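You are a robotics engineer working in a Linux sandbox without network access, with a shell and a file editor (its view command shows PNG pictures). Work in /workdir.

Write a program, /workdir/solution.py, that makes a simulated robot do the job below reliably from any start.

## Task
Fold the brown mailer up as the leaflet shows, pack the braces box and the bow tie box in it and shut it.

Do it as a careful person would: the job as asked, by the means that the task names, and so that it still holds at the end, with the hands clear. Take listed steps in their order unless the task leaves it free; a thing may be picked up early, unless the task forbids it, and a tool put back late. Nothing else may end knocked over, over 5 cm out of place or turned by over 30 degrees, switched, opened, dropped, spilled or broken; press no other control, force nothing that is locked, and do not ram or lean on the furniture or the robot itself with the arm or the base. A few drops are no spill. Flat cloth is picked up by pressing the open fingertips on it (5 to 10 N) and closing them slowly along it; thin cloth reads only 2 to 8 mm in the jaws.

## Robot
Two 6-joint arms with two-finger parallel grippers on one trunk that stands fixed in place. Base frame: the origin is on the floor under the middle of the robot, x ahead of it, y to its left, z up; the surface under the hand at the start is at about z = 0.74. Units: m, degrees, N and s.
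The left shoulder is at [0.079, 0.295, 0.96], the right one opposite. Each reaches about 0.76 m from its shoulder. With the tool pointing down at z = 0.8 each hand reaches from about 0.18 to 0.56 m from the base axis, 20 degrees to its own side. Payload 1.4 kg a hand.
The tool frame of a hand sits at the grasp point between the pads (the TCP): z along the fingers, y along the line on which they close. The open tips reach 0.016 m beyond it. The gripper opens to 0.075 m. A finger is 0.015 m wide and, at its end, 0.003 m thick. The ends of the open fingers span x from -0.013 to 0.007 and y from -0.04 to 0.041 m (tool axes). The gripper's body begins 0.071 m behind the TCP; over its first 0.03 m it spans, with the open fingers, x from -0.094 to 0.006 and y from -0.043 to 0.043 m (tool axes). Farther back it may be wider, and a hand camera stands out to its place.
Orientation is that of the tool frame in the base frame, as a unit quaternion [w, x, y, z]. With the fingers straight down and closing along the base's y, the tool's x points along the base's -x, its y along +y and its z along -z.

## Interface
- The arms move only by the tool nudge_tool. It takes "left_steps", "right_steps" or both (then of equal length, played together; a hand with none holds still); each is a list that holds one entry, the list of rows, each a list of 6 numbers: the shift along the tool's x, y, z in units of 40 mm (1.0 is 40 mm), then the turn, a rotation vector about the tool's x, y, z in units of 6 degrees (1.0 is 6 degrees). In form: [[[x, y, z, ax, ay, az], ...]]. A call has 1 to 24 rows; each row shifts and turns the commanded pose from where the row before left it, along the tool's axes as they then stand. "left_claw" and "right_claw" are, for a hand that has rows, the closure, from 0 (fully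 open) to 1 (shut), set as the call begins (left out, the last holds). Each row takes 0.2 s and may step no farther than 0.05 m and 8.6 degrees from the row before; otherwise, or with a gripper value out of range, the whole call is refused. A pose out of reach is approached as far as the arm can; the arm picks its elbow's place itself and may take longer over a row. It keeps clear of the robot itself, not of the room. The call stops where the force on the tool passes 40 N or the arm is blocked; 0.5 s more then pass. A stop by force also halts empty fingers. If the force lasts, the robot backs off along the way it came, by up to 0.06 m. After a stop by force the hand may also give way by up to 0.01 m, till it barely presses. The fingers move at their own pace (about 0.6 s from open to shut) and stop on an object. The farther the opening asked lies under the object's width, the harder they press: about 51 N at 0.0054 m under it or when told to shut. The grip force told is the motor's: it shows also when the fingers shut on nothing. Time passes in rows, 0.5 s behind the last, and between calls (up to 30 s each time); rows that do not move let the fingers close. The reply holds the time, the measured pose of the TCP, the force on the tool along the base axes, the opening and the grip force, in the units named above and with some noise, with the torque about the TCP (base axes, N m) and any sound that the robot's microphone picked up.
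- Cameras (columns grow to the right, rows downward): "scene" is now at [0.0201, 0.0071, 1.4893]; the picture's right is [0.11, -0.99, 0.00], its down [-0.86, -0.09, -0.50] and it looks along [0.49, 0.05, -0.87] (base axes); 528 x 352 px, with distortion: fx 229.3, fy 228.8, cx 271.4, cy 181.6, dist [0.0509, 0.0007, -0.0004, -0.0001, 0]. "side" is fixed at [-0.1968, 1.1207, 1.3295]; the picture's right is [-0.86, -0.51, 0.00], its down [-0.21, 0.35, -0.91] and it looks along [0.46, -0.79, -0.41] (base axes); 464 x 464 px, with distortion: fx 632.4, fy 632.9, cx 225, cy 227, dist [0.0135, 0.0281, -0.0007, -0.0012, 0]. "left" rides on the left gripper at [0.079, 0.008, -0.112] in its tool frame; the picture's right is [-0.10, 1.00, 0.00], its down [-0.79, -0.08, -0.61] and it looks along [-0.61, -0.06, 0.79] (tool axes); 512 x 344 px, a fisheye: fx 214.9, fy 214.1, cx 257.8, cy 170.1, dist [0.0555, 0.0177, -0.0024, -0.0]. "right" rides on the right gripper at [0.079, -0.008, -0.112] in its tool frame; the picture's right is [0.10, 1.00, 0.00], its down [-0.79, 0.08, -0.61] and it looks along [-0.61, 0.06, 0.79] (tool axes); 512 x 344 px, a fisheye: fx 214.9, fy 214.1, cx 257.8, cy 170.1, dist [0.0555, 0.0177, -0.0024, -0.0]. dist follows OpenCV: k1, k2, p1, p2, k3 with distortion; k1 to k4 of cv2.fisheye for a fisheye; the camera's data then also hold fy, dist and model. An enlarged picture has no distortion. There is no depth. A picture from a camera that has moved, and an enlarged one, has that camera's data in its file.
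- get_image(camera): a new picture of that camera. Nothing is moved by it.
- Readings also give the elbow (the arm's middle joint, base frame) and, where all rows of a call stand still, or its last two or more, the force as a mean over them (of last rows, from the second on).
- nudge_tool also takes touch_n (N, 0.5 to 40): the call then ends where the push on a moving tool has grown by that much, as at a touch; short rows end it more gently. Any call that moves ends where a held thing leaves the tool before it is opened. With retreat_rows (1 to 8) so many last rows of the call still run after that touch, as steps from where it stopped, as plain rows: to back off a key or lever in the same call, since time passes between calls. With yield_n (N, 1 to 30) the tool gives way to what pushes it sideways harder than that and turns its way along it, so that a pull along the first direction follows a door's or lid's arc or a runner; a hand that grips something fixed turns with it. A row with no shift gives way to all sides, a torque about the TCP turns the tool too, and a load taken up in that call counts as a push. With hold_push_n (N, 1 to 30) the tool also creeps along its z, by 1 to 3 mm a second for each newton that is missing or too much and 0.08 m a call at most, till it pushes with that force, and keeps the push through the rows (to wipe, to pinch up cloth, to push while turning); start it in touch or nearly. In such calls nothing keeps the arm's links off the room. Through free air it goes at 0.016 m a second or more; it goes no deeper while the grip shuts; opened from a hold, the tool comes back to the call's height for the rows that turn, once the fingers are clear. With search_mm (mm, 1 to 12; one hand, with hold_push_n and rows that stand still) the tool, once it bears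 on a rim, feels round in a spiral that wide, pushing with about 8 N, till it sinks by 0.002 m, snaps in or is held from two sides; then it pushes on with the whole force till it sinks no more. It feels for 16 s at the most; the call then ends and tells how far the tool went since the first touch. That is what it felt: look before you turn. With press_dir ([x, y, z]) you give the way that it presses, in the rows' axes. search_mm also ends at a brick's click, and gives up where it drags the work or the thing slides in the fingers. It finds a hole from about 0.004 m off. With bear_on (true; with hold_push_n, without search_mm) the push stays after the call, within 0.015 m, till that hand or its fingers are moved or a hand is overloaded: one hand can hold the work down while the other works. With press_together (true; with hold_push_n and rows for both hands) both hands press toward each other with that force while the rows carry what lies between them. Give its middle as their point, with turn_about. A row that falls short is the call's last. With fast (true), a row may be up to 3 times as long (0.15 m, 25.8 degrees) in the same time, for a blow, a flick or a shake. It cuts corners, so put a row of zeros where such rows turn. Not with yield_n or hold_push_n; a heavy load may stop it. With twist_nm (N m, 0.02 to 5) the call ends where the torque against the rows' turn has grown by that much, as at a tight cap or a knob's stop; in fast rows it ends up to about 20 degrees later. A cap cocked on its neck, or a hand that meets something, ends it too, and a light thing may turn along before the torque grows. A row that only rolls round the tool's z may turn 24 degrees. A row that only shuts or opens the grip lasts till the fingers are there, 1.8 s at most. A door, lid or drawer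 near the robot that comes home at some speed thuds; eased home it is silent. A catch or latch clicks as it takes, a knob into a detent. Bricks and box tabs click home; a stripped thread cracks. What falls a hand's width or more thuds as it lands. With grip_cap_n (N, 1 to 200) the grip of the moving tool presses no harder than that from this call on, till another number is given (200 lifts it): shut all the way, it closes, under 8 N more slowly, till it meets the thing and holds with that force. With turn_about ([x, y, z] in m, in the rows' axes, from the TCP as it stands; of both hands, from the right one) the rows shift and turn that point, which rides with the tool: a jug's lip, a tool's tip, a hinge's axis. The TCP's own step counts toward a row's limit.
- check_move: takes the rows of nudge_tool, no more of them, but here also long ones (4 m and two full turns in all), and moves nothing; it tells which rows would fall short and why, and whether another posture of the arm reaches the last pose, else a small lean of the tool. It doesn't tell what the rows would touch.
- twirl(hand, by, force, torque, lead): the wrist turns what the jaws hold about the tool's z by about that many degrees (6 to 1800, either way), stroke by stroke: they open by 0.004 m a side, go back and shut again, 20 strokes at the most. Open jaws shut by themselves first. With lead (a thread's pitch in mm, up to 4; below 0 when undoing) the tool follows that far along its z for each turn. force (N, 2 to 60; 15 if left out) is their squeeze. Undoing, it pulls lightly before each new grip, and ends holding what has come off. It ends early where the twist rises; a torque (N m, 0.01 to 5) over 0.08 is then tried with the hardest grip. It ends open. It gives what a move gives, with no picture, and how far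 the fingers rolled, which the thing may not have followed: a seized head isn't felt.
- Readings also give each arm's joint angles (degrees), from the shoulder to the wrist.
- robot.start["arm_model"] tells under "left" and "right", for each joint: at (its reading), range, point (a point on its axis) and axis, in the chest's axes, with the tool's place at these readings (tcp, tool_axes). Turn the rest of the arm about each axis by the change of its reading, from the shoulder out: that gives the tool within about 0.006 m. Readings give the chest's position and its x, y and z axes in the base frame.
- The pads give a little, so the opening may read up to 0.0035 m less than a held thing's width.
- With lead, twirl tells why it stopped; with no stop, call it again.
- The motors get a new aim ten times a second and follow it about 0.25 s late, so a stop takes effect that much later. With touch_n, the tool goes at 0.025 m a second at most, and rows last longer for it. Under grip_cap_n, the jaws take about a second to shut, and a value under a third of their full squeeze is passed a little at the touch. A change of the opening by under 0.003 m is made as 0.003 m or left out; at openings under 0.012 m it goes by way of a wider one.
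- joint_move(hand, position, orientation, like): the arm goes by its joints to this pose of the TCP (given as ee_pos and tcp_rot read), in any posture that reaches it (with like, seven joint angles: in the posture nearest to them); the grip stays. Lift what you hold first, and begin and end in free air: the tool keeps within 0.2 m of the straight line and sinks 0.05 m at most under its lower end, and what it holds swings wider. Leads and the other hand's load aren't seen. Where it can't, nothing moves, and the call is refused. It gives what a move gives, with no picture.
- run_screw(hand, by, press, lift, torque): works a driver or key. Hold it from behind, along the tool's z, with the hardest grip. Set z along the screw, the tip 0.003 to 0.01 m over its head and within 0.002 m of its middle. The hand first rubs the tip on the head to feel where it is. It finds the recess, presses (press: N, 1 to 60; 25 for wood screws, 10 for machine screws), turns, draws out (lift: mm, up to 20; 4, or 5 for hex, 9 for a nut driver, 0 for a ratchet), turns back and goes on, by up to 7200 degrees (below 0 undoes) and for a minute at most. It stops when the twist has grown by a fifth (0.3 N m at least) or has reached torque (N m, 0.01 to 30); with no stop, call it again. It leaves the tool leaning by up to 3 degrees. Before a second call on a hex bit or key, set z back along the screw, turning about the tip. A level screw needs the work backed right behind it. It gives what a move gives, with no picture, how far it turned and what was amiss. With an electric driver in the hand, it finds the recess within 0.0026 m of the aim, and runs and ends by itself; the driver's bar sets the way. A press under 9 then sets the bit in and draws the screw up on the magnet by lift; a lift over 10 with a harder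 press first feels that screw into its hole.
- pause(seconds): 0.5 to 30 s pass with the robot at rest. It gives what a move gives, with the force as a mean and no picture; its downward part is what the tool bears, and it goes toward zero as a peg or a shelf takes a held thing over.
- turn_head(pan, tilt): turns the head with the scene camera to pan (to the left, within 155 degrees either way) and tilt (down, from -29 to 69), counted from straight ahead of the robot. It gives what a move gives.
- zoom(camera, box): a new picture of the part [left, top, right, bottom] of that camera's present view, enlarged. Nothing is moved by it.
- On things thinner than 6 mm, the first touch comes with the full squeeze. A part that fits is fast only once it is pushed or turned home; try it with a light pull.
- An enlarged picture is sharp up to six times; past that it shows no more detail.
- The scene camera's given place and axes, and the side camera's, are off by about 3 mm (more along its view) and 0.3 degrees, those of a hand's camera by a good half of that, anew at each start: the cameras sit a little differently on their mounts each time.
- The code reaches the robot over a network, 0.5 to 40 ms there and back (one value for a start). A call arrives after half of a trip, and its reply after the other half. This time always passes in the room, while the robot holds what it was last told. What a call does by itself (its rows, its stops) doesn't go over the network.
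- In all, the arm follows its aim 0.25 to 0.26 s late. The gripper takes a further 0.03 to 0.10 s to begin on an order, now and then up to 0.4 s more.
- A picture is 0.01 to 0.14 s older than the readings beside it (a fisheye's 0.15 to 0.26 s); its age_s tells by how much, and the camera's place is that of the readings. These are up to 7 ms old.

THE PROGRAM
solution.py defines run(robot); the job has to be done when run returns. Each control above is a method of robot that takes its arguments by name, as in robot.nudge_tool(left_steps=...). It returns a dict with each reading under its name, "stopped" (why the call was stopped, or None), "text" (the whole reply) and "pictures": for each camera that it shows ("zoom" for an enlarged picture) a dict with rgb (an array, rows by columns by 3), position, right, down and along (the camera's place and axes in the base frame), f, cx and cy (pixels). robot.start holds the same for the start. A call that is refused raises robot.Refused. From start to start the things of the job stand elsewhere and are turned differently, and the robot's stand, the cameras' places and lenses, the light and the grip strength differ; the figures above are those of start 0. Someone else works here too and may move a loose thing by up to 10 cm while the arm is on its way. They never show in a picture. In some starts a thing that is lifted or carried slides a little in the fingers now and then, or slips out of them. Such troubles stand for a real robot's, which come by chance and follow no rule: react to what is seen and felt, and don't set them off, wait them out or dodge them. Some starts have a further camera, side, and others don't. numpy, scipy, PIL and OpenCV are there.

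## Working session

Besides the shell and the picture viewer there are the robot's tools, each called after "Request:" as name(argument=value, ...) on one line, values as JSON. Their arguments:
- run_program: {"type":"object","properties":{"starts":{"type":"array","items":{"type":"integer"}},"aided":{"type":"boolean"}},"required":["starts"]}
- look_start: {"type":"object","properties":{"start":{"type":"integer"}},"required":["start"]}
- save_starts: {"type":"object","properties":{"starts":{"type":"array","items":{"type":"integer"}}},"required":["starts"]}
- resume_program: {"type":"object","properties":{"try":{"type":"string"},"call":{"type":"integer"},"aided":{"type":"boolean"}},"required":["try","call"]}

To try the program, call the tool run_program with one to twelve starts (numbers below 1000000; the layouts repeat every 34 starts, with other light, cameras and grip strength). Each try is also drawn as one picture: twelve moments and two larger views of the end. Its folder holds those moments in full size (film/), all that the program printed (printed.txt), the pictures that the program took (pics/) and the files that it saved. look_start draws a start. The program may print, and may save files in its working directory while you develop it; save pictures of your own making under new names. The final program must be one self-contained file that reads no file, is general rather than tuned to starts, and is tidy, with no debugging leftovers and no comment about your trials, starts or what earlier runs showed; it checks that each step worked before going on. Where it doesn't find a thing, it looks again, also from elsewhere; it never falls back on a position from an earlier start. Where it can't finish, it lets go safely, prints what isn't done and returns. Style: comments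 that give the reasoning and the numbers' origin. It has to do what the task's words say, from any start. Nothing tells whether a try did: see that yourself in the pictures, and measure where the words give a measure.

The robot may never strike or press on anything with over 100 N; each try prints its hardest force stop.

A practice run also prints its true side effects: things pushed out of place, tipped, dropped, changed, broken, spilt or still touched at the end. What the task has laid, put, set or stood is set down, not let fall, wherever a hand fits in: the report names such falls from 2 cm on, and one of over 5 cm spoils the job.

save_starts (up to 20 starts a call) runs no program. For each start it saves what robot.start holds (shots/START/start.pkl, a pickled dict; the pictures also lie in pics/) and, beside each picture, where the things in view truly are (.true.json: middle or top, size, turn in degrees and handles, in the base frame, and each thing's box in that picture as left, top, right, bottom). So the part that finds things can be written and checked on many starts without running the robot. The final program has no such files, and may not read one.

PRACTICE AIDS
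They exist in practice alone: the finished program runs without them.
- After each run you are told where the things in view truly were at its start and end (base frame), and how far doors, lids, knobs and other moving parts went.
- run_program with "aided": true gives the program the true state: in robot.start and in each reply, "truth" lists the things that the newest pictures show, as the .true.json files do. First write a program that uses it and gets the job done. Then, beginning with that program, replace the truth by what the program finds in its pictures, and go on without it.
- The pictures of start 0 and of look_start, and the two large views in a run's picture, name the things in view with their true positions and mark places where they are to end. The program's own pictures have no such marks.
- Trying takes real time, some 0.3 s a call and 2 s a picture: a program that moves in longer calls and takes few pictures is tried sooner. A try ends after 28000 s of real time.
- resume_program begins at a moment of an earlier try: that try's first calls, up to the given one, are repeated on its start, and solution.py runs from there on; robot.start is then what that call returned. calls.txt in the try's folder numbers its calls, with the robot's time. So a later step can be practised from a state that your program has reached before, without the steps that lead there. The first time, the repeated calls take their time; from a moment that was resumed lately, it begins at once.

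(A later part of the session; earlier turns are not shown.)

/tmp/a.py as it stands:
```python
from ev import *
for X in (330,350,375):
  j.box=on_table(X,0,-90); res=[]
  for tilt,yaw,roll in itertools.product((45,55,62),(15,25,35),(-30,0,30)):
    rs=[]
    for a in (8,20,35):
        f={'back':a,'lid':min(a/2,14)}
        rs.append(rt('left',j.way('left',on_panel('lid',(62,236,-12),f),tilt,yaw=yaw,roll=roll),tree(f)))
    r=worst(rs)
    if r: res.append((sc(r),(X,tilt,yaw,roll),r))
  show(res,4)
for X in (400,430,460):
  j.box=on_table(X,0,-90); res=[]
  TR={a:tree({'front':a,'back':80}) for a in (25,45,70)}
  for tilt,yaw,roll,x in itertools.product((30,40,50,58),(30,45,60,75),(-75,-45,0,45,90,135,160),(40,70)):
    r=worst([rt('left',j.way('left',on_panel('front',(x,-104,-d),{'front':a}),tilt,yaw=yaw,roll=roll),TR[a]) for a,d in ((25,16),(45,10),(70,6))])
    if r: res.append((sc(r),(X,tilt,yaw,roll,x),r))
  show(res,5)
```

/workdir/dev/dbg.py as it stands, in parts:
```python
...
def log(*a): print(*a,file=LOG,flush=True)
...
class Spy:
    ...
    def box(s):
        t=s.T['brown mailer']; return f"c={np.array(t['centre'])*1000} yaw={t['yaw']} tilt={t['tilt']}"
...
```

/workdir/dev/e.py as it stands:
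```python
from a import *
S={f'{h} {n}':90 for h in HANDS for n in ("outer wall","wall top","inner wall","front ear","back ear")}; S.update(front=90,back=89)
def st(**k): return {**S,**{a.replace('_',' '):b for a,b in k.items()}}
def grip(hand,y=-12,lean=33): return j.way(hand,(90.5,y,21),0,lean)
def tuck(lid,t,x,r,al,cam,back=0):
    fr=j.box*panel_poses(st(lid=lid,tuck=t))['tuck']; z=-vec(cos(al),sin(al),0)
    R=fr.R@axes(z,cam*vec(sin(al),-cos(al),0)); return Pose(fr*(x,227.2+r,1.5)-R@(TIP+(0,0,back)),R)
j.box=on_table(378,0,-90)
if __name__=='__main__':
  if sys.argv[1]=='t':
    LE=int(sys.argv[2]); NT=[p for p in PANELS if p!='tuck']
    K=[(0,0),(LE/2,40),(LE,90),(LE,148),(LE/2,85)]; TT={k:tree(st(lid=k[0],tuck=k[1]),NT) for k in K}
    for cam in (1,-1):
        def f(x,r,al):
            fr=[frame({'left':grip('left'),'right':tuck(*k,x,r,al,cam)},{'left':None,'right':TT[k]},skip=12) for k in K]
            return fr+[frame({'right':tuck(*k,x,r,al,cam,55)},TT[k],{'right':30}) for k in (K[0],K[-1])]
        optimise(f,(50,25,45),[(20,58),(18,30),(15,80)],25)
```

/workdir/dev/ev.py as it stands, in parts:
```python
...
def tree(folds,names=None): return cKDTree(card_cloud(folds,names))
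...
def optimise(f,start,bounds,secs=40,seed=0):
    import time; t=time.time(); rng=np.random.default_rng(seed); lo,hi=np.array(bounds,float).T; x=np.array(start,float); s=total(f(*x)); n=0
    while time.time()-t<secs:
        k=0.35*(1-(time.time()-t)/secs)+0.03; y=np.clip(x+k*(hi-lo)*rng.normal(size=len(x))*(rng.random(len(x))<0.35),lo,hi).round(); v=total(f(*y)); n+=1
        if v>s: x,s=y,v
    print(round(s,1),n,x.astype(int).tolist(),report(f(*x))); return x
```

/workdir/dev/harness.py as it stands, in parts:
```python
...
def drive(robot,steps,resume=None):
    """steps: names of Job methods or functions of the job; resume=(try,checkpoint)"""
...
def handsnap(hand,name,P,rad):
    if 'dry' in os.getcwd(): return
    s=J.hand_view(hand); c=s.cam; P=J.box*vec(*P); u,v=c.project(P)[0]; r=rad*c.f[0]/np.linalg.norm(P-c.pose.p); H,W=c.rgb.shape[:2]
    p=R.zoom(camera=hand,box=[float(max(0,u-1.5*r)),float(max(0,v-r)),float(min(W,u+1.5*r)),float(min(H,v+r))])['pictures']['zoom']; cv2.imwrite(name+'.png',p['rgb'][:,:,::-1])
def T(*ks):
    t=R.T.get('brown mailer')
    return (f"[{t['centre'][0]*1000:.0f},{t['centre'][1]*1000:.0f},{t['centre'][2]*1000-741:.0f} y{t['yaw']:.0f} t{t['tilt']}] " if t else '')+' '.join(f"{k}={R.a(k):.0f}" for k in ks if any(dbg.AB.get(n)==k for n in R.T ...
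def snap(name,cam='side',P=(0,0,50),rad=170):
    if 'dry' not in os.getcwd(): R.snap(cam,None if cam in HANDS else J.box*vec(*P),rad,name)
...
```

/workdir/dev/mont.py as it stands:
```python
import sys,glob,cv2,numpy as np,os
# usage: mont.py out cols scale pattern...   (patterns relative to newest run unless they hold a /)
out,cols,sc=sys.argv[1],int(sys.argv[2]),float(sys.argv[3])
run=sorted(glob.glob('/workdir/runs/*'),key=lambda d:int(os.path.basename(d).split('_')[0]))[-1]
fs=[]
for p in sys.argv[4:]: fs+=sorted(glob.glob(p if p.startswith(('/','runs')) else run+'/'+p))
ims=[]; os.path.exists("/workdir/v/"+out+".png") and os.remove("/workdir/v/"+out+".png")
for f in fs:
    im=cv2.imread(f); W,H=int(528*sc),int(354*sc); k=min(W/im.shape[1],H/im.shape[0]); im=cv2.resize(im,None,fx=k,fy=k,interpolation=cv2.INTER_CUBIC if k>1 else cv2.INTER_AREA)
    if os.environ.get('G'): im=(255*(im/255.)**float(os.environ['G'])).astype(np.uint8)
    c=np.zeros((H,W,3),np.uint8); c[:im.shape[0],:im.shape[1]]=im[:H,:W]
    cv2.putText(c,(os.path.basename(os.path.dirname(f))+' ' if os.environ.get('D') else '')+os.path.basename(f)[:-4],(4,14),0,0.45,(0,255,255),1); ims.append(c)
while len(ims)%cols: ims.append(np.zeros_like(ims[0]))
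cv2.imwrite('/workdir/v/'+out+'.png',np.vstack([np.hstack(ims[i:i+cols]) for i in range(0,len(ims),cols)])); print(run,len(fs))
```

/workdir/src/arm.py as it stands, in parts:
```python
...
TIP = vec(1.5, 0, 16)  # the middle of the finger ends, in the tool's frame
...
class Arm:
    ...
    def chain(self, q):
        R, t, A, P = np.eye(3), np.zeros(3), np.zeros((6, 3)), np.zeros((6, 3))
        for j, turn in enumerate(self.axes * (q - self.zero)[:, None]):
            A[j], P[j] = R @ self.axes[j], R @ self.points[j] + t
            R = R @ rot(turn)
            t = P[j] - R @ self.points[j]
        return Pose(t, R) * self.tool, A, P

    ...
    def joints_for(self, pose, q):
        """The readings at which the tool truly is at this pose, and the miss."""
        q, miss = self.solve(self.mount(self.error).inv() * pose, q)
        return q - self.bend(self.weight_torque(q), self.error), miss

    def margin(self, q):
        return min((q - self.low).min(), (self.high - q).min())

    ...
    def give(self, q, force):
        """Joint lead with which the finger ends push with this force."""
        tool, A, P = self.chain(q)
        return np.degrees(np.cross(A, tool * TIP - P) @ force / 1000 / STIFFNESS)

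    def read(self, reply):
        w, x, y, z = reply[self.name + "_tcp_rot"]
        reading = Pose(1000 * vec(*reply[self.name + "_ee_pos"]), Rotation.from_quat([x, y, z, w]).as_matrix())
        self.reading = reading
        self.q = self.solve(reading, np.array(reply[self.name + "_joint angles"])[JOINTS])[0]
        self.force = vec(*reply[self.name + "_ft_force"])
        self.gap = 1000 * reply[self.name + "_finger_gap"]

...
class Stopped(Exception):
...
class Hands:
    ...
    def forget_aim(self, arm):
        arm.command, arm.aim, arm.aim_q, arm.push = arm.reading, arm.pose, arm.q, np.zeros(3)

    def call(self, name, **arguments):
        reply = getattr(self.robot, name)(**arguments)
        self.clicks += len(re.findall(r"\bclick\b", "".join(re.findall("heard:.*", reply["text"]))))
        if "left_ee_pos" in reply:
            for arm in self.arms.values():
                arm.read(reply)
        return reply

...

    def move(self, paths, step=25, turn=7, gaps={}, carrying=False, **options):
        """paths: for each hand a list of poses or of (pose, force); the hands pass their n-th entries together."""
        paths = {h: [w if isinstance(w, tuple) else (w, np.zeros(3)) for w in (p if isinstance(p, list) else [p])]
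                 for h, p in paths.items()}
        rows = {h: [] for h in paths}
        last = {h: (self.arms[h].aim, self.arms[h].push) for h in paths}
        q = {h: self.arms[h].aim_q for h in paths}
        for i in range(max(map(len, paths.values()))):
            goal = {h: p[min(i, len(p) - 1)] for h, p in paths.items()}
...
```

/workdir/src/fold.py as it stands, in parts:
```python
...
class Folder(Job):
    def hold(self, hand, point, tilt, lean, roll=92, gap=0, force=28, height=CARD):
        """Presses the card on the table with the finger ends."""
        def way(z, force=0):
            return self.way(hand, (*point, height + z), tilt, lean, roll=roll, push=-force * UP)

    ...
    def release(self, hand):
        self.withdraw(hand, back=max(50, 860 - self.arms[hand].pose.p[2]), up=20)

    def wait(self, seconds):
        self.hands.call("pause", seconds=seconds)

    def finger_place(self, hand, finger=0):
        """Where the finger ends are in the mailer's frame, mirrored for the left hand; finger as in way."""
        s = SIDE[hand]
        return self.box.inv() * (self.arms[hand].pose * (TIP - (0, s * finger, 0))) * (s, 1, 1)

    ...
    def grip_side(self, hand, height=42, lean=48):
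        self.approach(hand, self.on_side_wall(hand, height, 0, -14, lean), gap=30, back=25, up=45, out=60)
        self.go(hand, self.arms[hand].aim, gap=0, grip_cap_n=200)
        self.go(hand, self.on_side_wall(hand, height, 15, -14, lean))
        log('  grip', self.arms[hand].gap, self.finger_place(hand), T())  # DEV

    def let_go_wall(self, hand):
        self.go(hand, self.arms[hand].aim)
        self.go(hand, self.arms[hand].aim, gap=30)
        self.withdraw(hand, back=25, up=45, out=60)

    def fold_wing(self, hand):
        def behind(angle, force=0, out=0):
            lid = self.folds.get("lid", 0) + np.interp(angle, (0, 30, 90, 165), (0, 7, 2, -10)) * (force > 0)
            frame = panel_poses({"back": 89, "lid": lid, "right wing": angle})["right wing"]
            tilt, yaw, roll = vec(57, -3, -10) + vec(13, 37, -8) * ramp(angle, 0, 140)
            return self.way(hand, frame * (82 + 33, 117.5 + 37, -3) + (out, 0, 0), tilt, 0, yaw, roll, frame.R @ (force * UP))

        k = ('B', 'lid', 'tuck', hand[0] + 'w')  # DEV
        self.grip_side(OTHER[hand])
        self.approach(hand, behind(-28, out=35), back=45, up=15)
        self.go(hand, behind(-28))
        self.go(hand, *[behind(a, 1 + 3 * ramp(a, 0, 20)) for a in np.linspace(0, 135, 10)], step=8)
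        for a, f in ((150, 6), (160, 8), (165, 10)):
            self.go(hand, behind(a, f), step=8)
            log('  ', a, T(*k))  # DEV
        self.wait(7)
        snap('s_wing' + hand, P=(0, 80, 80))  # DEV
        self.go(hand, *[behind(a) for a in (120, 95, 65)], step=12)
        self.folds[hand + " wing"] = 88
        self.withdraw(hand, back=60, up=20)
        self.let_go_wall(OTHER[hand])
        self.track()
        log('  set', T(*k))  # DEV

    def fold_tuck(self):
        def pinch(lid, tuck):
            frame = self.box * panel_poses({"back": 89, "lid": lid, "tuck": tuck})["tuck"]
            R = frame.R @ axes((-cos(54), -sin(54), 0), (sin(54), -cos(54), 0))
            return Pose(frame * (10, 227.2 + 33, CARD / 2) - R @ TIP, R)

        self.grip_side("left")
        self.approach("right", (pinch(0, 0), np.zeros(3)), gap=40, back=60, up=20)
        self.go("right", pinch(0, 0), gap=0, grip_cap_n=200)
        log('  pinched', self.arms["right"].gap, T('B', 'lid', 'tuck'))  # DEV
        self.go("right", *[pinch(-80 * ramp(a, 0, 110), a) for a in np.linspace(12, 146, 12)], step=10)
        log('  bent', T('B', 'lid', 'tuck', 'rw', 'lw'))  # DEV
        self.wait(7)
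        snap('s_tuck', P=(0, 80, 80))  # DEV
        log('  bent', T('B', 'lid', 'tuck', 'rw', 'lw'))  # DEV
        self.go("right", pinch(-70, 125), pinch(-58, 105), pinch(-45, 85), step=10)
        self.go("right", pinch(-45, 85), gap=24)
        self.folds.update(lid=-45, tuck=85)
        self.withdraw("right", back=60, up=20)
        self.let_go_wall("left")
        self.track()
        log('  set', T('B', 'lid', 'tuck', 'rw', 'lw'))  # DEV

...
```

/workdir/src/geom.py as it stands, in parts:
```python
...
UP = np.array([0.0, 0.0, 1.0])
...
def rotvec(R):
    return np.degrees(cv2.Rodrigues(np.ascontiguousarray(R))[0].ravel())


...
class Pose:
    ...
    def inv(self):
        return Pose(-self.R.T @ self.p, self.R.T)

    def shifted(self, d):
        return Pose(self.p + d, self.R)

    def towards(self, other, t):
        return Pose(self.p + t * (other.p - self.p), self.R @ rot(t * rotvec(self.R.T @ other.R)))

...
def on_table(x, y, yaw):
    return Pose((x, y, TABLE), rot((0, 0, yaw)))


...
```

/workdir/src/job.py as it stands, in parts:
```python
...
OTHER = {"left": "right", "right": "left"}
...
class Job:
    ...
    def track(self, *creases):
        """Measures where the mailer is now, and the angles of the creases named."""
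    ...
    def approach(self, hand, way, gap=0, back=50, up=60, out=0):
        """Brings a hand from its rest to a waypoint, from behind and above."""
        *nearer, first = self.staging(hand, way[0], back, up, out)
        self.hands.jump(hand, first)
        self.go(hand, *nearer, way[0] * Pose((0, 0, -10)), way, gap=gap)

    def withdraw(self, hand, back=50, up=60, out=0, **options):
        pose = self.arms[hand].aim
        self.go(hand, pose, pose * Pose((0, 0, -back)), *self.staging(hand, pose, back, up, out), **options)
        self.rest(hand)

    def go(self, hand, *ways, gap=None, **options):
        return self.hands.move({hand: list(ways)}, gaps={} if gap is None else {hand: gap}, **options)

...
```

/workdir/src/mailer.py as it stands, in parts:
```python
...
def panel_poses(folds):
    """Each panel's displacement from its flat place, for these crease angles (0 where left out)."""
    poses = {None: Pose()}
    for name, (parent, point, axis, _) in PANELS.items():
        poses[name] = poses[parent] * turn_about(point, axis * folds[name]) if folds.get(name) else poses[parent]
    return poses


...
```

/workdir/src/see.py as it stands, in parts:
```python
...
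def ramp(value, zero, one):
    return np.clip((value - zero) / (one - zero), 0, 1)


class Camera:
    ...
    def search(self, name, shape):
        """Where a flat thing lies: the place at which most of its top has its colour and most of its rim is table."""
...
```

```bash
cd /workdir && cat >> src/fold.py <<'E'

    def close_lid(self):
        def fork(lid, radius, gap=75, force=0, lean=14):
            """The far finger behind the lid, the near one in front of the tuck flap."""
            frame = panel_poses({"back": 89, "lid": lid})["lid"]
            spot = frame * (5, 117.5 + radius, 0)
            if lid < lean:
                spot = frame * (5, 227.2, 0) + (109.7 - radius) * vec(0, sin(lean), -cos(lean))
            R = self.box.R @ rot((0, 15, 0)) @ rot((lean, 0, 0))
            pose, push = self.way("right", spot, 15, lean, roll=90, push=frame.R @ (force * UP))
            return pose.shifted(R @ (0, -gap / 2, 0)), push

        k = ('B', 'lid', 'tuck', 'rw', 'lw', 'F')  # DEV
        lid = self.folds["lid"]
        self.hold("left", (91, 0), 48, 6, roll=0, height=64)
        self.approach("right", fork(lid - 10, 92), gap=75, back=60, up=10)
        for a, r, gap, force, lean in [(-26, 80, 75, 2, 14), (0, 70, 75, 2, 14), (15, 70, 75, 3, 14), (30, 68, 75, 3, 14), (45, 64, 75, 3, 14),
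                                       (48, 62, 63, 3, 14), (50, 61, 52, 4, 14), (56, 59, 50, 5, 14), (62, 56, 50, 5, 12), (68, 54, 54, 5, 8),
                                       (74, 54, 75, 6, 2), (82, 54, 75, 8, -3), (90, 54, 75, 12, -5)]:
            self.go("right", fork(a, r, gap, force, lean), gap=gap, step=8)
            self.folds["lid"] = a
            log('  ', a, T(*k), self.arms["right"].force, self.arms["right"].gap)  # DEV
            if a in (30, 45, 56, 68, 90):  # DEV
                snap('s_close%d' % a, P=(0, 0, 80), rad=120)  # DEV
        self.wait(8)
        log('  held', T(*k))  # DEV
        self.withdraw("right", back=30, up=70)
        log('  free', T(*k))  # DEV
        self.release("left")
        self.wait(10)
        snap('s_close99', P=(0, 0, 80), rad=120)  # DEV
        log('  end', T(*k))  # DEV
E
cat > solution.py <<'E'
import sys; sys.path.insert(0,'/workdir/dev')
from harness import *
def run(robot): drive(robot,['close_lid'],('069_start33','fold_tuck'))
E
CM=8 python3 dev/dry.py 33 2>&1 | grep -v "wall top/finger"
```

```text
close_lid:358/approach:138 {'JUMP tuck/finger': 2}
close_lid:358/approach:139 {'@tuck/body': 3}
close_lid:362 {'@tuck/body': 5, '@tuck/finger': 1}
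close_lid:362 {'@tuck/finger': 1}
close_lid:362 {'@lid/finger': 6, '@tuck/finger': 1}
dry ok
```

```bash
cd /workdir && python3 - <<'E'
s=open('src/fold.py').read()
s=s.replace('''self.approach("right", fork(lid - 10, 92), gap=75, back=60, up=10)''','''self.approach("right", (fork(lid, 92)[0].shifted(self.box.R @ (0, 12, 0)), np.zeros(3)), gap=75, back=70, up=35)''')
open('src/fold.py','w').write(s)
E
cat >> dev/harness.py <<'E'
def cheat(j,off=(7.5,-3)):
    if 'dry' in os.getcwd(): return
    R.get_image(camera='scene'); t=R.T['brown mailer']; j.box=on_table(t['centre'][0]*1000+off[0],t['centre'][1]*1000+off[1],t['yaw'])
E
cat > solution.py <<'E'
import sys; sys.path.insert(0,'/workdir/dev')
from harness import *
def run(robot): drive(robot,[cheat,'close_lid'],('069_start33','fold_tuck'))
E
CM=8 python3 dev/dry.py 33 2>&1 | grep -v "wall top/finger"
```

```text
close_lid:362 {'@tuck/finger': 1}
close_lid:362 {'@lid/finger': 6, '@tuck/finger': 1}
dry ok
```

Request:
resume_program(try="069_start33", call=417, aided=true)

```text
start 33: the program crashed; ended at 731 s after 18 calls; force stops 0; side effects: wj mailer lid is still touched; wj mailer flap is still touched; wj mailer left roll is still touched; picture: runs/070_start33/film.png
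truly, at the start (base frame, m): brown mailer middle [0.35, -0.066, 0.741], turned -94.0 degrees; braces box middle [0.349, -0.449, 0.749], turned 81.0 degrees; brown mailer inside top [0.354, -0.066, 0.743], turned -94.0 degrees; bow tie box middle [0.418, 0.261, 0.749], turned -157.0 degrees; brown mailer right inner wall middle [0.336, -0.256, 0.741], turned to 0.0 degrees (shut 90.0, open 0.0); brown mailer left wall top middle [0.362, 0.092, 0.741], turned to 0.0 degrees (shut 90.0, open 0.0); brown mailer left outer wall middle [0.359, 0.058, 0.741], turned to -0.0 degrees (shut 90.0, open 0.0); brown mailer left front ear middle [0.273, 0.055, 0.741], turned to -0.0 degrees (shut 90.0, open 0.0); brown mailer right wall top middle [0.338, -0.223, 0.741], turned to 0.0 degrees (shut 90.0, open 0.0); brown mailer left inner wall middle [0.364, 0.125, 0.741], turned to 0.0 degrees (shut 90.0, open 0.0); brown mailer right outer wall middle [0.341, -0.189, 0.741], turned to -0.0 degrees (shut 90.0, open 0.0); brown mailer right back ear middle [0.427, -0.187, 0.741], turned to 0.0 degrees (shut 90.0, open 0.0); brown mailer left back ear middle [0.444, 0.042, 0.741], turned to 0.0 degrees (shut 90.0, open 0.0); brown mailer right front ear middle [0.256, -0.174, 0.741], turned to -0.0 degrees (shut 90.0, open 0.0); brown mailer front wall middle [0.263, -0.059, 0.741], turned to -0.0 degrees (shut 90.0, open 0.0); brown mailer back wall middle [0.437, -0.072, 0.741], turned to -0.0 degrees (shut 90.0, open 0.0)
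truly, at the end (base frame, m): brown mailer middle [0.377, -0.006, 0.743], turned -95.0 degrees; braces box middle [0.349, -0.449, 0.749], turned 81.0 degrees; brown mailer inside top [0.381, -0.006, 0.745], turned -95.0 degrees; bow tie box middle [0.419, 0.371, 0.749], turned -179.0 degrees; brown mailer left wall top middle [0.386, 0.084, 0.804], turned to 91.0 degrees (shut 90.0, open 0.0); brown mailer lid middle [0.422, -0.009, 0.857], turned to 12.9 degrees (shut 90.0, open 0.0); brown mailer tuck flap middle [0.386, -0.005, 0.898], turned to 103.3 degrees (shut 90.0, open 0.0); brown mailer left outer wall middle [0.385, 0.088, 0.774], turned to 89.5 degrees (shut 90.0, open 0.0); brown mailer left lid wing middle [0.407, 0.079, 0.852], turned to 78.2 degrees (shut 90.0, open 0.0); brown mailer left inner wall middle [0.385, 0.081, 0.774], turned to 88.4 degrees (shut 90.0, open 0.0); brown mailer left front ear middle [0.354, 0.087, 0.773], turned to 89.5 degrees (shut 90.0, open 0.0); brown mailer right lid wing middle [0.393, -0.092, 0.853], turned to 80.3 degrees (shut 90.0, open 0.0); brown mailer back wall middle [0.434, -0.01, 0.773], turned to 91.2 degrees (shut 90.0, open 0.0); brown mailer right wall top middle [0.372, -0.095, 0.805], turned to 83.6 degrees (shut 90.0, open 0.0); brown mailer front wall middle [0.322, -0.001, 0.775], turned to 89.6 degrees (shut 90.0, open 0.0); brown mailer right inner wall middle [0.371, -0.092, 0.776], turned to 95.6 degrees (shut 90.0, open 0.0)
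truly, parts that move: brown mailer right inner wall turns from 90 (shut) to 0 (open) degrees: 0 at the start, 0 to 96.8 on the way, 95.6 at the end; brown mailer left wall top turns from 90 (shut) to 0 (open) degrees: 0 at the start, 0 to 91 on the way, 91 at the end; brown mailer left outer wall turns from 90 (shut) to 0 (open) degrees: -0 at the start, -0 to 90.4 on the way, 89.5 at the end; brown mailer left front ear turns from 90 (shut) to 0 (open) degrees: -0 at the start, -0 to 89.5 on the way, 89.5 at the end; brown mailer right wall top turns from 90 (shut) to 0 (open) degrees: 0 at the start, 0 to 83.9 on the way, 83.6 at the end; brown mailer left inner wall turns from 90 (shut) to 0 (open) degrees: 0 at the start, 0 to 96.6 on the way, 88.4 at the end; brown mailer right outer wall turns from 90 (shut) to 0 (open) degrees: -0 at the start, -0 to 90.4 on the way, 89.6 at the end; brown mailer right back ear turns from 90 (shut) to 0 (open) degrees: 0 at the start, 0 to 90 on the way, 89.5 at the end
Traceback (most recent call last):
  File "solution.py", line 3, in run
    def run(robot): drive(robot,[cheat,'close_lid'],('069_start33','fold_tuck'))
                    ~~~~~^^^^^^^^^^^^^^^^^^^^^^^^^^^^^^^^^^^^^^^^^^^^^^^^^^^^^^^
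  File "/workdir/dev/harness.py", line 18, in drive
    try: getattr(j,f)(*a) if isinstance(f,str) else f(j,*a)
         ~~~~~~~~~~~~^^^^
  File "/workdir/src/fold.py", line 362, in close_lid
    self.go("right", fork(a, r, gap, force, lean), gap=gap, step=8)
    ~~~~~~~^^^^^^^^^^^^^^^^^^^^^^^^^^^^^^^^^^^^^^^^^^^^^^^^^^^^^^^^
  File "/workdir/src/job.py", line 147, in go
    return self.hands.move({hand: list(ways)}, gaps={} if gap is None else {hand: gap}, **options)
           ~~~~~~~~~~~~~~~^^^^^^^^^^^^^^^^^^^^^^^^^^^^^^^^^^^^^^^^^^^^^^^^^^^^^^^^^^^^^^^^^^^^^^^^
  File "/workdir/src/arm.py", line 170, in move
    reply = self.call("nudge_tool", **arguments)
  File "/workdir/src/arm.py", line 118, in call
    reply = getattr(self.robot, name)(**arguments)
  File "/workdir/dev/dbg.py", line 20, in f
    b=s.T.get('brown mailer'); s.n+=1; r=getattr(s.r,name)(**k); s.note(r); c=s.T.get('brown mailer')
                                         ~~~~~~~~~~~~~~~~~^^^^^
Refused: row 1 steps farther than a row can; nothing moved
```

```bash
cd /workdir && dev/L; G=0.7 python3 dev/mont.py m 3 1.0 's_*.png'
```

```text
== cheat call 418 t 711
  hold [94.9 -0.5 57. ] [-1.3 -0.5 26.2]
   -26 [393,-3,0 y-90 t0] B=90 lid=-32 tuck=87 rw=80 lw=78 F=90 [3.3 2.4 0.6] 75.0
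   0 [393,-3,0 y-90 t0] B=91 lid=-4 tuck=87 rw=80 lw=78 F=90 [4.  2.1 0.1] 75.0
   15 [393,-3,0 y-90 t0] B=91 lid=15 tuck=87 rw=80 lw=78 F=90 [3.4 1.6 1. ] 75.0
   30 [393,-3,1 y-90 t0] B=91 lid=22 tuck=87 rw=80 lw=78 F=90 [ 2.7 -1.6  0.4] 75.0
   45 [393,-3,0 y-90 t0] B=91 lid=24 tuck=87 rw=80 lw=79 F=90 [ 5.  -0.5  4.3] 75.0
   ~~ 432 nudge_tool [-9. -3.  3.] -2.0 close_lid:362
   48 [386,-5,0 y-92 t0] B=91 lid=24 tuck=87 rw=81 lw=78 F=90 [ 3.6 -0.5  4. ] 63.6
   ~~ 434 nudge_tool [-9. -1.  2.] -3.0 close_lid:362
  File "/workdir/src/arm.py", line 118, in call
  File "/workdir/dev/dbg.py", line 20, in f
Refused: row 1 steps farther than a row can; nothing moved
/workdir/runs/070_start33 2
```

View /workdir/v/m.png

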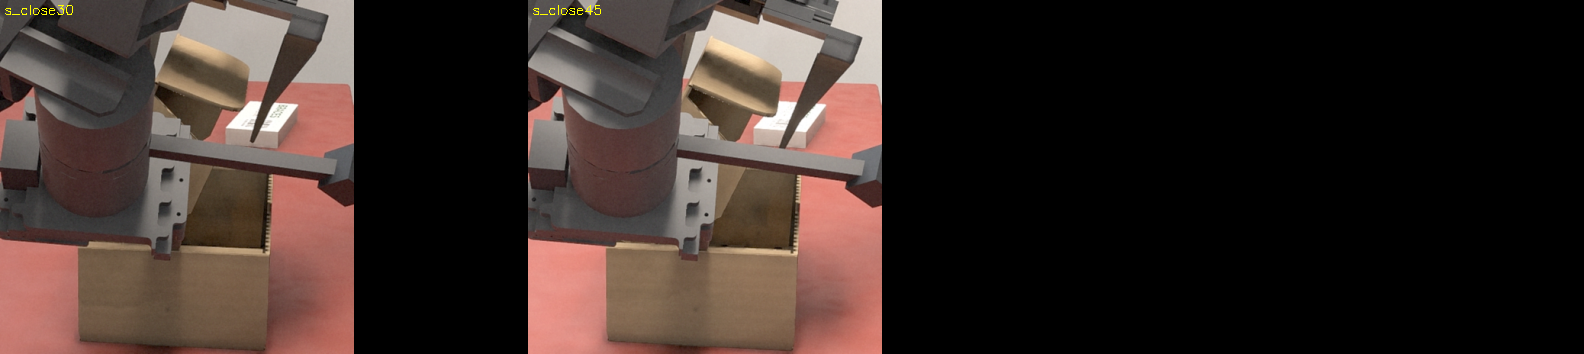

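```bash
cd /workdir && cat > dev/i.py <<'E'
from e import *
j.box=on_table(385,0,-90)
def wing(w,gap,t,yaw,roll,r=45,u=36,out=0):
    fr=panel_poses(st(lid=0,right_wing=w))['right wing']
    P,_=j.way('right',fr*(82+u,117.5+r,-2)+(out,0,0),t,0,yaw,roll)
    y=P.R[:,1]; y=y*np.sign(y@j.box.R[:,1])
    return P.shifted(y*gap/2)
K=[(-25,60,35),(-25,60,0),(0,60,0),(45,60,0),(90,60,0),(127,60,0),(160,18,0)]
TT={k:tree(st(lid=0,right_wing=max(0,k[0]),left_wing=92)) for k in K}
for roll in (90,-90):
    def f(t0,y0,t1,y1,ro):
        fr=[]
        for k in K:
            s=ramp(k[0],0,110); w=wing(k[0],k[1],t0+(t1-t0)*s,y0+(y1-y0)*s,roll+ro*(1-s),out=k[2])
            fr.append(frame({'right':w,'left':j.way('left',(90.5,-14,42),0,48)},{'right':TT[k],'left':None},{'right':k[1]},skip=45 if k[0]<150 else 90))
        return fr
    print(roll); optimise(f,(55,0,55,0,0),[(35,75),(-30,10),(35,75),(-6,6),(-40,40)],15)
E
cd dev && python3 i.py
```

```text
90
24.5 610 [65, -4, 66, 6, -40] {'rcard': [40, 21, 17, 24, 30, 26, 23]}
-90
25.9 566 [60, -3, 58, -6, 40] {'rj': [27, 27, 27, 28, 29, 22, 19]}
```

```bash
cd /workdir && python3 - <<'E'
s=open('src/fold.py').read()
a=s.index('    def fold_wing(self'); b=s.index('    def fold_tuck(self')
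s=s[:a]+'''    def fold_wing(self, hand):
        def behind(angle, force=0, out=0, gap=60):
            """The near finger behind the wing; the far one ends up behind the lid."""
            lid = self.folds.get("lid", 0) + np.interp(angle, (0, 30, 90, 127, 140), (0, 7, 2, -4, 0)) * (force > 0)
            frame = panel_poses({"back": 89, "lid": lid, "right wing": angle})["right wing"]
            pose, push = self.way(hand, frame * (82 + 36, 117.5 + 45, -2) + (out, 0, 0), 59, 0, -3, -90, frame.R @ (force * UP))
            return pose.shifted(self.box.R @ (0, gap / 2, 0)), push

        k = ('B', 'lid', 'tuck', hand[0] + 'w')  # DEV
        self.grip_side(OTHER[hand])
        self.approach(hand, behind(-25, out=35), gap=60, back=30, up=15)
        self.go(hand, behind(-25), *[behind(a, 1 + 3 * ramp(a, 0, 20)) for a in np.linspace(0, 127, 9)], step=8)
        log('  pushed', T(*k))  # DEV
        for angle, gap in ((137, 42), (147, 29), (157, 19)):
            self.go(hand, behind(angle, 2, gap=gap), gap=gap, step=5)
            log('  ', gap, self.arms[hand].gap, self.finger_place(hand), T(*k))  # DEV
        self.wait(7)
        snap('s_wing' + hand, P=(0, 80, 80))  # DEV
        log('  bent', T(*k))  # DEV
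        self.go(hand, behind(127), *[behind(a) for a in (100, 70)], gap=60, step=12)
        self.folds[hand + " wing"] = 94
        self.withdraw(hand, back=60, up=20)
        self.let_go_wall(OTHER[hand])
        self.track()
        log('  set', T(*k))  # DEV

'''+s[b:]
open('src/fold.py','w').write(s)
s=open('src/arm.py').read()
a=s.index('    def move(self')
s=s[:a]+'''    def rows(self, paths, step, turn):
        """For each hand the steps through its waypoints, as (command, pose, joint angles, push, waypoint's number)."""
        rows = {h: [] for h in paths}
        last = {h: (self.arms[h].aim, self.arms[h].push) for h in paths}
        q = {h: self.arms[h].aim_q for h in paths}
        for i, goals in enumerate(zip(*paths.values())):
            goal = dict(zip(paths, goals))
            n = max(max(np.linalg.norm(goal[h][0].p - last[h][0].p) / step,
                        np.linalg.norm(rotvec(last[h][0].R.T @ goal[h][0].R)) / turn,
                        np.linalg.norm(goal[h][1] - last[h][1]) / 3, 1) for h in paths)
            n = int(np.ceil(n - 1e-6))
            for h in paths:
                arm, shift = self.arms[h], Pose(TIP)
                for t in np.arange(1, n + 1) / n:
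                    pose = (last[h][0] * shift).towards(goal[h][0] * shift, t) * shift.inv()
                    push = (1 - t) * last[h][1] + t * np.asarray(goal[h][1], float)
                    q[h], miss = arm.joints_for(pose, q[h])
                    if miss > 1 or arm.margin(q[h]) < -1:
                        raise Stopped(f"the {h} hand cannot reach there {q[h].round()} {miss:.1f}")
                    rows[h].append((arm.chain(q[h] + arm.give(q[h], push))[0], pose, q[h], push, i))
            last = goal
        return rows

    def move(self, paths, step=25, turn=7, gaps={}, carrying=False, restarts=4, **options):
        """paths: for each hand a list of poses or of (pose, force); the hands pass their n-th entries together."""
        paths = {h: [w if isinstance(w, tuple) else (w, np.zeros(3)) for w in (p if isinstance(p, list) else [p])]
                 for h, p in paths.items()}
        rows = self.rows(paths, step, turn)
        numbers = [row[-1] for row in next(iter(rows.values()))]
        for first in range(0, len(numbers), 24):
            arguments = dict(options)
            for h in paths:
                arm, steps = self.arms[h], []
                for command, arm.aim, arm.aim_q, arm.push, _ in rows[h][first:first + 24]:
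                    d = arm.command.inv() * command
                    steps.append(np.r_[d.p / 40, rotvec(d.R) / 6].tolist())
                    arm.command = command
                arguments[h + "_steps"] = [steps]
                if h in gaps:
                    arguments[h + "_claw"] = float(np.clip(1 - gaps[h] / 75, 0, 1))
            reply = self.call("nudge_tool", **arguments)
            if reply["stopped"]:
                for h in paths:
                    self.forget_aim(self.arms[h])
                # Card that springs off the fingers counts as a lost load and halts the call; unless carrying, go on.
                row = re.search(r"row (\\d+).*held thing left", reply["stopped"])
                if row and restarts and not carrying:
                    done = numbers[min(first + int(row[1]), len(numbers)) - 1]
                    return self.move({h: p[done:] for h, p in paths.items()}, step, turn, gaps, False, restarts - 1, **options)
                break
        return reply
'''
open('src/arm.py','w').write(s)
E
cat > solution.py <<'E'
import sys; sys.path.insert(0,'/workdir/dev')
from harness import *
def run(robot): drive(robot,[cheat,('fold_wing','right'),cheat,('fold_wing','left'),cheat,'fold_tuck',cheat,'close_lid'],('067_start33','back'))
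E
CM=8 python3 dev/dry.py 33 2>&1 | grep -v "wall top/finger"
```

```text
fold_wing:297 {'@right wing/body': 5}
fold_wing:302 {'@right wing/body': 5}
fold_wing:297 {'@left wing/body': 5}
fold_wing:302 {'@left wing/body': 5}
fold_tuck:319 {'@tuck/body': 2, '@right wing/body': 0, '@lid/body': 1}
fold_tuck:324 {'@lid/finger': 1, '@tuck/body': 1, '@tuck/finger': 0}
fold_tuck:325 {'@tuck/finger': 1}
close_lid:364 {'@tuck/finger': 1}
close_lid:364 {'@lid/finger': 6, '@tuck/finger': 1}
dry ok
```

Request:
resume_program(try="067_start33", call=355, aided=true)

```text
start 33: the program ran to its end; ended at 769 s after 97 calls; force stops 0; side effects: wj mailer is still touched; picture: runs/071_start33/film.png
truly, at the start (base frame, m): brown mailer middle [0.35, -0.066, 0.741], turned -94.0 degrees; braces box middle [0.349, -0.449, 0.749], turned 81.0 degrees; brown mailer inside top [0.354, -0.066, 0.743], turned -94.0 degrees; bow tie box middle [0.418, 0.261, 0.749], turned -157.0 degrees; brown mailer right inner wall middle [0.336, -0.256, 0.741], turned to 0.0 degrees (shut 90.0, open 0.0); brown mailer left wall top middle [0.362, 0.092, 0.741], turned to 0.0 degrees (shut 90.0, open 0.0); brown mailer left outer wall middle [0.359, 0.058, 0.741], turned to -0.0 degrees (shut 90.0, open 0.0); brown mailer left front ear middle [0.273, 0.055, 0.741], turned to -0.0 degrees (shut 90.0, open 0.0); brown mailer right wall top middle [0.338, -0.223, 0.741], turned to 0.0 degrees (shut 90.0, open 0.0); brown mailer left inner wall middle [0.364, 0.125, 0.741], turned to 0.0 degrees (shut 90.0, open 0.0); brown mailer right outer wall middle [0.341, -0.189, 0.741], turned to -0.0 degrees (shut 90.0, open 0.0); brown mailer right back ear middle [0.427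, -0.187, 0.741], turned to 0.0 degrees (shut 90.0, open 0.0); brown mailer left back ear middle [0.444, 0.042, 0.741], turned to 0.0 degrees (shut 90.0, open 0.0); brown mailer right front ear middle [0.256, -0.174, 0.741], turned to -0.0 degrees (shut 90.0, open 0.0); brown mailer front wall middle [0.263, -0.059, 0.741], turned to -0.0 degrees (shut 90.0, open 0.0); brown mailer back wall middle [0.437, -0.072, 0.741], turned to -0.0 degrees (shut 90.0, open 0.0)
truly, at the end (base frame, m): brown mailer middle [0.183, -0.022, 0.775], turned -90.0 degrees; braces box middle [0.349, -0.449, 0.749], turned 81.0 degrees; bow tie box middle [0.419, 0.371, 0.749], turned -179.0 degrees; brown mailer right wall top middle [0.24, -0.112, 0.799], turned to 83.9 degrees (shut 90.0, open 0.0); brown mailer right outer wall middle [0.212, -0.115, 0.787], turned to 89.6 degrees (shut 90.0, open 0.0); brown mailer right lid wing middle [0.307, -0.104, 0.786], turned to 88.1 degrees (shut 90.0, open 0.0); brown mailer right inner wall middle [0.213, -0.108, 0.787], turned to 95.4 degrees (shut 90.0, open 0.0); brown mailer right back ear middle [0.222, -0.112, 0.757], turned to 89.5 degrees (shut 90.0, open 0.0); brown mailer left wall top middle [0.24, 0.069, 0.799], turned to 85.9 degrees (shut 90.0, open 0.0); brown mailer left outer wall middle [0.212, 0.072, 0.787], turned to 89.6 degrees (shut 90.0, open 0.0); brown mailer left lid wing middle [0.307, 0.061, 0.786], turned to 88.4 degrees (shut 90.0, open 0.0)
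truly, parts that move: brown mailer right inner wall turns from 90 (shut) to 0 (open) degrees: 0 at the start, 0 to 96.6 on the way, 95.4 at the end; brown mailer left wall top turns from 90 (shut) to 0 (open) degrees: 0 at the start, 0 to 85.9 on the way, 85.9 at the end; brown mailer left outer wall turns from 90 (shut) to 0 (open) degrees: -0 at the start, -0 to 90.4 on the way, 89.6 at the end; brown mailer left front ear turns from 90 (shut) to 0 (open) degrees: -0 at the start, -0 to -0 on the way, -0 at the end; brown mailer right wall top turns from 90 (shut) to 0 (open) degrees: 0 at the start, 0 to 84.1 on the way, 83.9 at the end; brown mailer left inner wall turns from 90 (shut) to 0 (open) degrees: 0 at the start, 0 to 97 on the way, 93.4 at the end; brown mailer right outer wall turns from 90 (shut) to 0 (open) degrees: -0 at the start, -0 to 90.4 on the way, 89.6 at the end; brown mailer right back ear turns from 90 (shut) to 0 (open) degrees: 0 at the start, 0 to 90 on the way, 89.5 at the end
```

```bash
cd /workdir && dev/L; G=0.7 python3 dev/mont.py m 3 1.0 's_*.png'
```

```text
== cheat call 356 t 605
  grip 8.7 [ 92.1 -17.8  39.8] [378,-1,1 y-90 t0] 
  pushed [379,-1,3 y-90 t1] B=89 lid=-2 tuck=-0 rw=125
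   42 41.7 [ 58.4  54.1 108.4] [379,-1,3 y-89 t1] B=89 lid=-2 tuck=-0 rw=130
   29 28.8 [ 54.8  51.6 108.3] [379,0,3 y-89 t1] B=89 lid=-3 tuck=-0 rw=138
   19 18.9 [ 51.3  52.1 108.4] [379,0,3 y-89 t1] B=89 lid=-2 tuck=-0 rw=149
  bent [380,0,3 y-89 t1] B=89 lid=-2 tuck=-0 rw=149
  track [390.1  -3.6 -89.3] [380,0,0 y-89 t0] 
  set [380,0,0 y-89 t0] B=89 lid=-1 tuck=-0 rw=88
== fold_wing_right call 377 t 641
== cheat call 378 t 641
  grip 8.7 [ 92.8 -18.1  38.4] [379,-2,0 y-89 t0] 
  pushed [379,-3,2 y-89 t1] B=89 lid=-3 tuck=-0 lw=124
   42 41.9 [ 58.5  53.4 109.1] [380,-3,2 y-89 t1] B=89 lid=-2 tuck=-0 lw=129
   29 28.8 [ 54.1  51.4 109.6] [380,-3,2 y-89 t1] B=89 lid=-4 tuck=-0 lw=138
   19 19.0 [ 50.9  52.2 109.9] [380,-3,2 y-89 t1] B=89 lid=-2 tuck=-0 lw=150
  bent [380,-3,2 y-89 t1] B=89 lid=-2 tuck=-0 lw=150
  track [407.8  -6.2 -89.5] [380,-3,0 y-89 t0] 
  set [380,-3,0 y-89 t0] B=89 lid=-1 tuck=-0 lw=89
== fold_wing_left call 398 t 676
== cheat call 399 t 676
  grip 8.8 [ 91.8 -15.9  40.3] [380,-4,1 y-89 t0] 
  pinched 2.0 [380,-4,1 y-89 t0] B=89 lid=-1 tuck=0
  bent [381,-3,1 y-88 t0] B=86 lid=-74 tuck=144 rw=88 lw=89
  bent [381,-3,1 y-88 t0] B=86 lid=-74 tuck=144 rw=88 lw=89
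  track [386.8  -6.9 -89. ] [382,-4,0 y-88 t0] 
  set [382,-4,0 y-88 t0] B=89 lid=-43 tuck=85 rw=88 lw=88
== fold_tuck call 418 t 711
== cheat call 419 t 711
  hold [93.5 -2.7 57. ] [-0.3 -0.1 25.2]
   -26 [382,-4,0 y-88 t0] B=90 lid=-31 tuck=85 rw=88 lw=88 F=90 [5.5 3.4 0.6] 75.0
   0 [382,-4,0 y-88 t0] B=91 lid=-4 tuck=85 rw=88 lw=88 F=90 [2.7 1.7 0.9] 75.0
   15 [382,-4,0 y-88 t0] B=91 lid=15 tuck=85 rw=88 lw=88 F=90 [3.  1.6 0.8] 75.0
   30 [382,-4,0 y-88 t0] B=91 lid=29 tuck=85 rw=88 lw=88 F=90 [3.2 1.9 1. ] 75.0
   45 [382,-4,0 y-88 t0] B=91 lid=38 tuck=86 rw=88 lw=88 F=90 [1.4 1.6 3.4] 75.0
   ~~ 432 nudge_tool [-8. -3.  3.] -2.0 close_lid:364
   48 [373,-7,0 y-91 t0] B=91 lid=24 tuck=85 rw=88 lw=88 F=90 [4.4 0.6 6. ] 62.9
   ~~ 434 nudge_tool [-10.   1.   1.] -2.0 close_lid:364
   50 [363,-5,0 y-93 t0] B=91 lid=12 tuck=100 rw=88 lw=88 F=90 [ 0.6 -1.7 10.7] 51.5
   56 [362,-5,0 y-93 t0] B=91 lid=13 tuck=106 rw=88 lw=88 F=90 [ 3.4 -2.2  9.2] 51.0
   ~~ 438 nudge_tool [-20.   1.   1.] 1.0 close_lid:364
   62 [342,-4,1 y-92 t0] B=91 lid=8 tuck=93 rw=88 lw=88 F=90 [ 1.4  1.8 12.8] 50.4
   68 [342,-4,1 y-92 t1] B=90 lid=8 tuck=93 rw=88 lw=88 F=90 [-2.6  0.1 18.5] 54.5
   74 [342,-5,4 y-92 t3] B=89 lid=6 tuck=97 rw=88 lw=88 F=90 [-0.7  0.9 21.7] 74.80000000000001
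   82 [342,-5,4 y-91 t4] B=89 lid=-0 tuck=101 rw=88 lw=88 F=90 [ 1.2 -0.2 26.3] 74.89999999999999
   ~~ 444 nudge_tool [-119.  -15.   35.] 6.0 close_lid:364
   90 [223,-20,39 y-85 t44] B=91 lid=-10 tuck=109 rw=88 lw=88 F=90 [-0.2 -0.4 -0.1] 74.5
   ~~ 445 zoom [-11.  -4.   6.] 2.0 close_lid:368
   ~~ 446 pause [-28.   2. -12.] -7.0 close_lid:369/wait:22
  held [184,-22,33 y-90 t66] B=90 lid=-4 tuck=85 rw=88 lw=88 F=90
  free [184,-22,33 y-90 t67] B=90 lid=-4 tuck=85 rw=88 lw=88 F=90
  end [183,-22,34 y-90 t67] B=90 lid=-4 tuck=85 rw=88 lw=88 F=90
== close_lid call 452 t 769
/workdir/runs/071_start33 9
```

View /workdir/v/m.png

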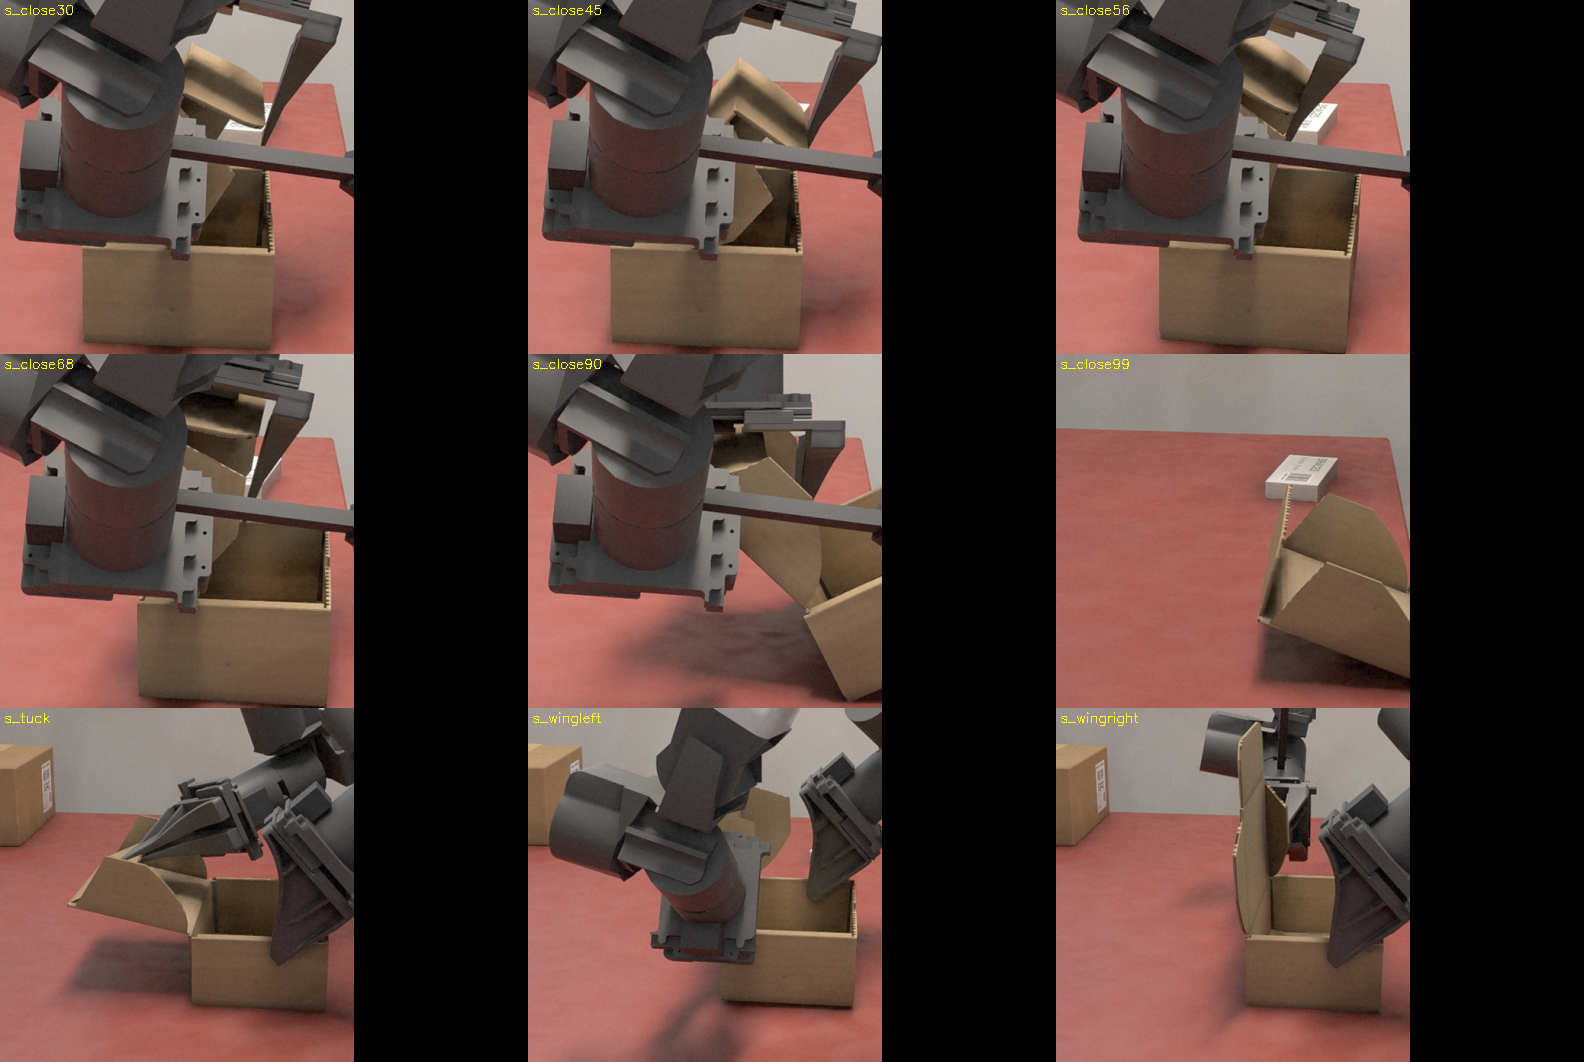

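```bash
cd /workdir && python3 - <<'E'
s=open('src/fold.py').read()
a=s.index('''        self.hold("left", (91, 0), 48'''); b=s.index('''        self.wait(8)
        log('  held\'''')
s=s[:a]+'''        self.hold("left", (92, -20), 42, 6, roll=0, height=64)
        handsnap("left", 's_a', (-90, -20, 64), 50)  # DEV
        self.approach("right", (fork(lid, 92)[0].shifted(self.box.R @ (0, 12, 0)), np.zeros(3)), gap=75, back=70, up=35)
        for a, r, gap, force, lean in [(-26, 85, 75, 2, 12), (0, 85, 75, 2, 8), (15, 88, 75, 3, 2), (30, 88, 75, 3, -2), (38, 86, 75, 3, -2),
                                       (46, 84, 75, 3, -2), (47, 82, 50, 3, -2), (50, 72, 50, 4, 0), (55, 61, 50, 5, 4), (60, 55, 50, 6, 6),
                                       (66, 53, 50, 6, 6), (72, 53, 54, 6, 4), (74, 54, 75, 6, 2), (82, 54, 75, 8, -3), (90, 54, 75, 12, -5)]:
            self.go("right", fork(a, r, gap, force, lean), gap=gap, step=8)
            self.folds["lid"] = a
            log('  ', a, T(*k), self.arms["right"].force, self.arms["right"].gap)  # DEV
            if a in (46, 55, 66, 90):  # DEV
                snap('s_close%d' % a, P=(0, 0, 80), rad=120)  # DEV
            if a == 46: handsnap("left", 's_b', (-90, -20, 64), 50)  # DEV
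            if a > 20 and R.a('lid') < a - 14 and R.r.__class__.__name__ != 'Dry': raise Stopped('lag')  # DEV
'''+s[b:]
s=s.replace("((137, 42), (147, 29), (157, 19))","((137, 42), (147, 29), (160, 14))")
s=s.replace("R.a('lid') < a - 14 and R.r.__class__.__name__ != 'Dry'","R.r.__class__.__name__ != 'Dry' and R.a('lid') < a - 14")
open('src/fold.py','w').write(s)
E
cat > solution.py <<'E'
import sys; sys.path.insert(0,'/workdir/dev')
from harness import *
def run(robot): drive(robot,[cheat,'close_lid'],('071_start33','fold_tuck'))
E
CM=8 python3 dev/dry.py 33 2>&1 | grep -v "wall top/finger"
```

```text
Traceback (most recent call last):
  File "/workdir/dev/dry.py", line 64, in <module>
    runpy.run_path('/workdir/solution.py')['run'](Dry()); print('dry ok')
    ~~~~~~~~~~~~~~~~~~~~~~~~~~~~~~~~~~~~~~~~~~~~~^^^^^^^
  File "/workdir/solution.py", line 3, in run
    def run(robot): drive(robot,[cheat,'close_lid'],('071_start33','fold_tuck'))
                    ~~~~~^^^^^^^^^^^^^^^^^^^^^^^^^^^^^^^^^^^^^^^^^^^^^^^^^^^^^^^
  File "/workdir/dev/harness.py", line 18, in drive
    try: getattr(j,f)(*a) if isinstance(f,str) else f(j,*a)
         ~~~~~~~~~~~~^^^^
  File "/workdir/src/fold.py", line 360, in close_lid
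    handsnap("left", 's_a', (-90, -20, 64), 50)  # DEV
    ^^^^^^^^
NameError: name 'handsnap' is not defined
```

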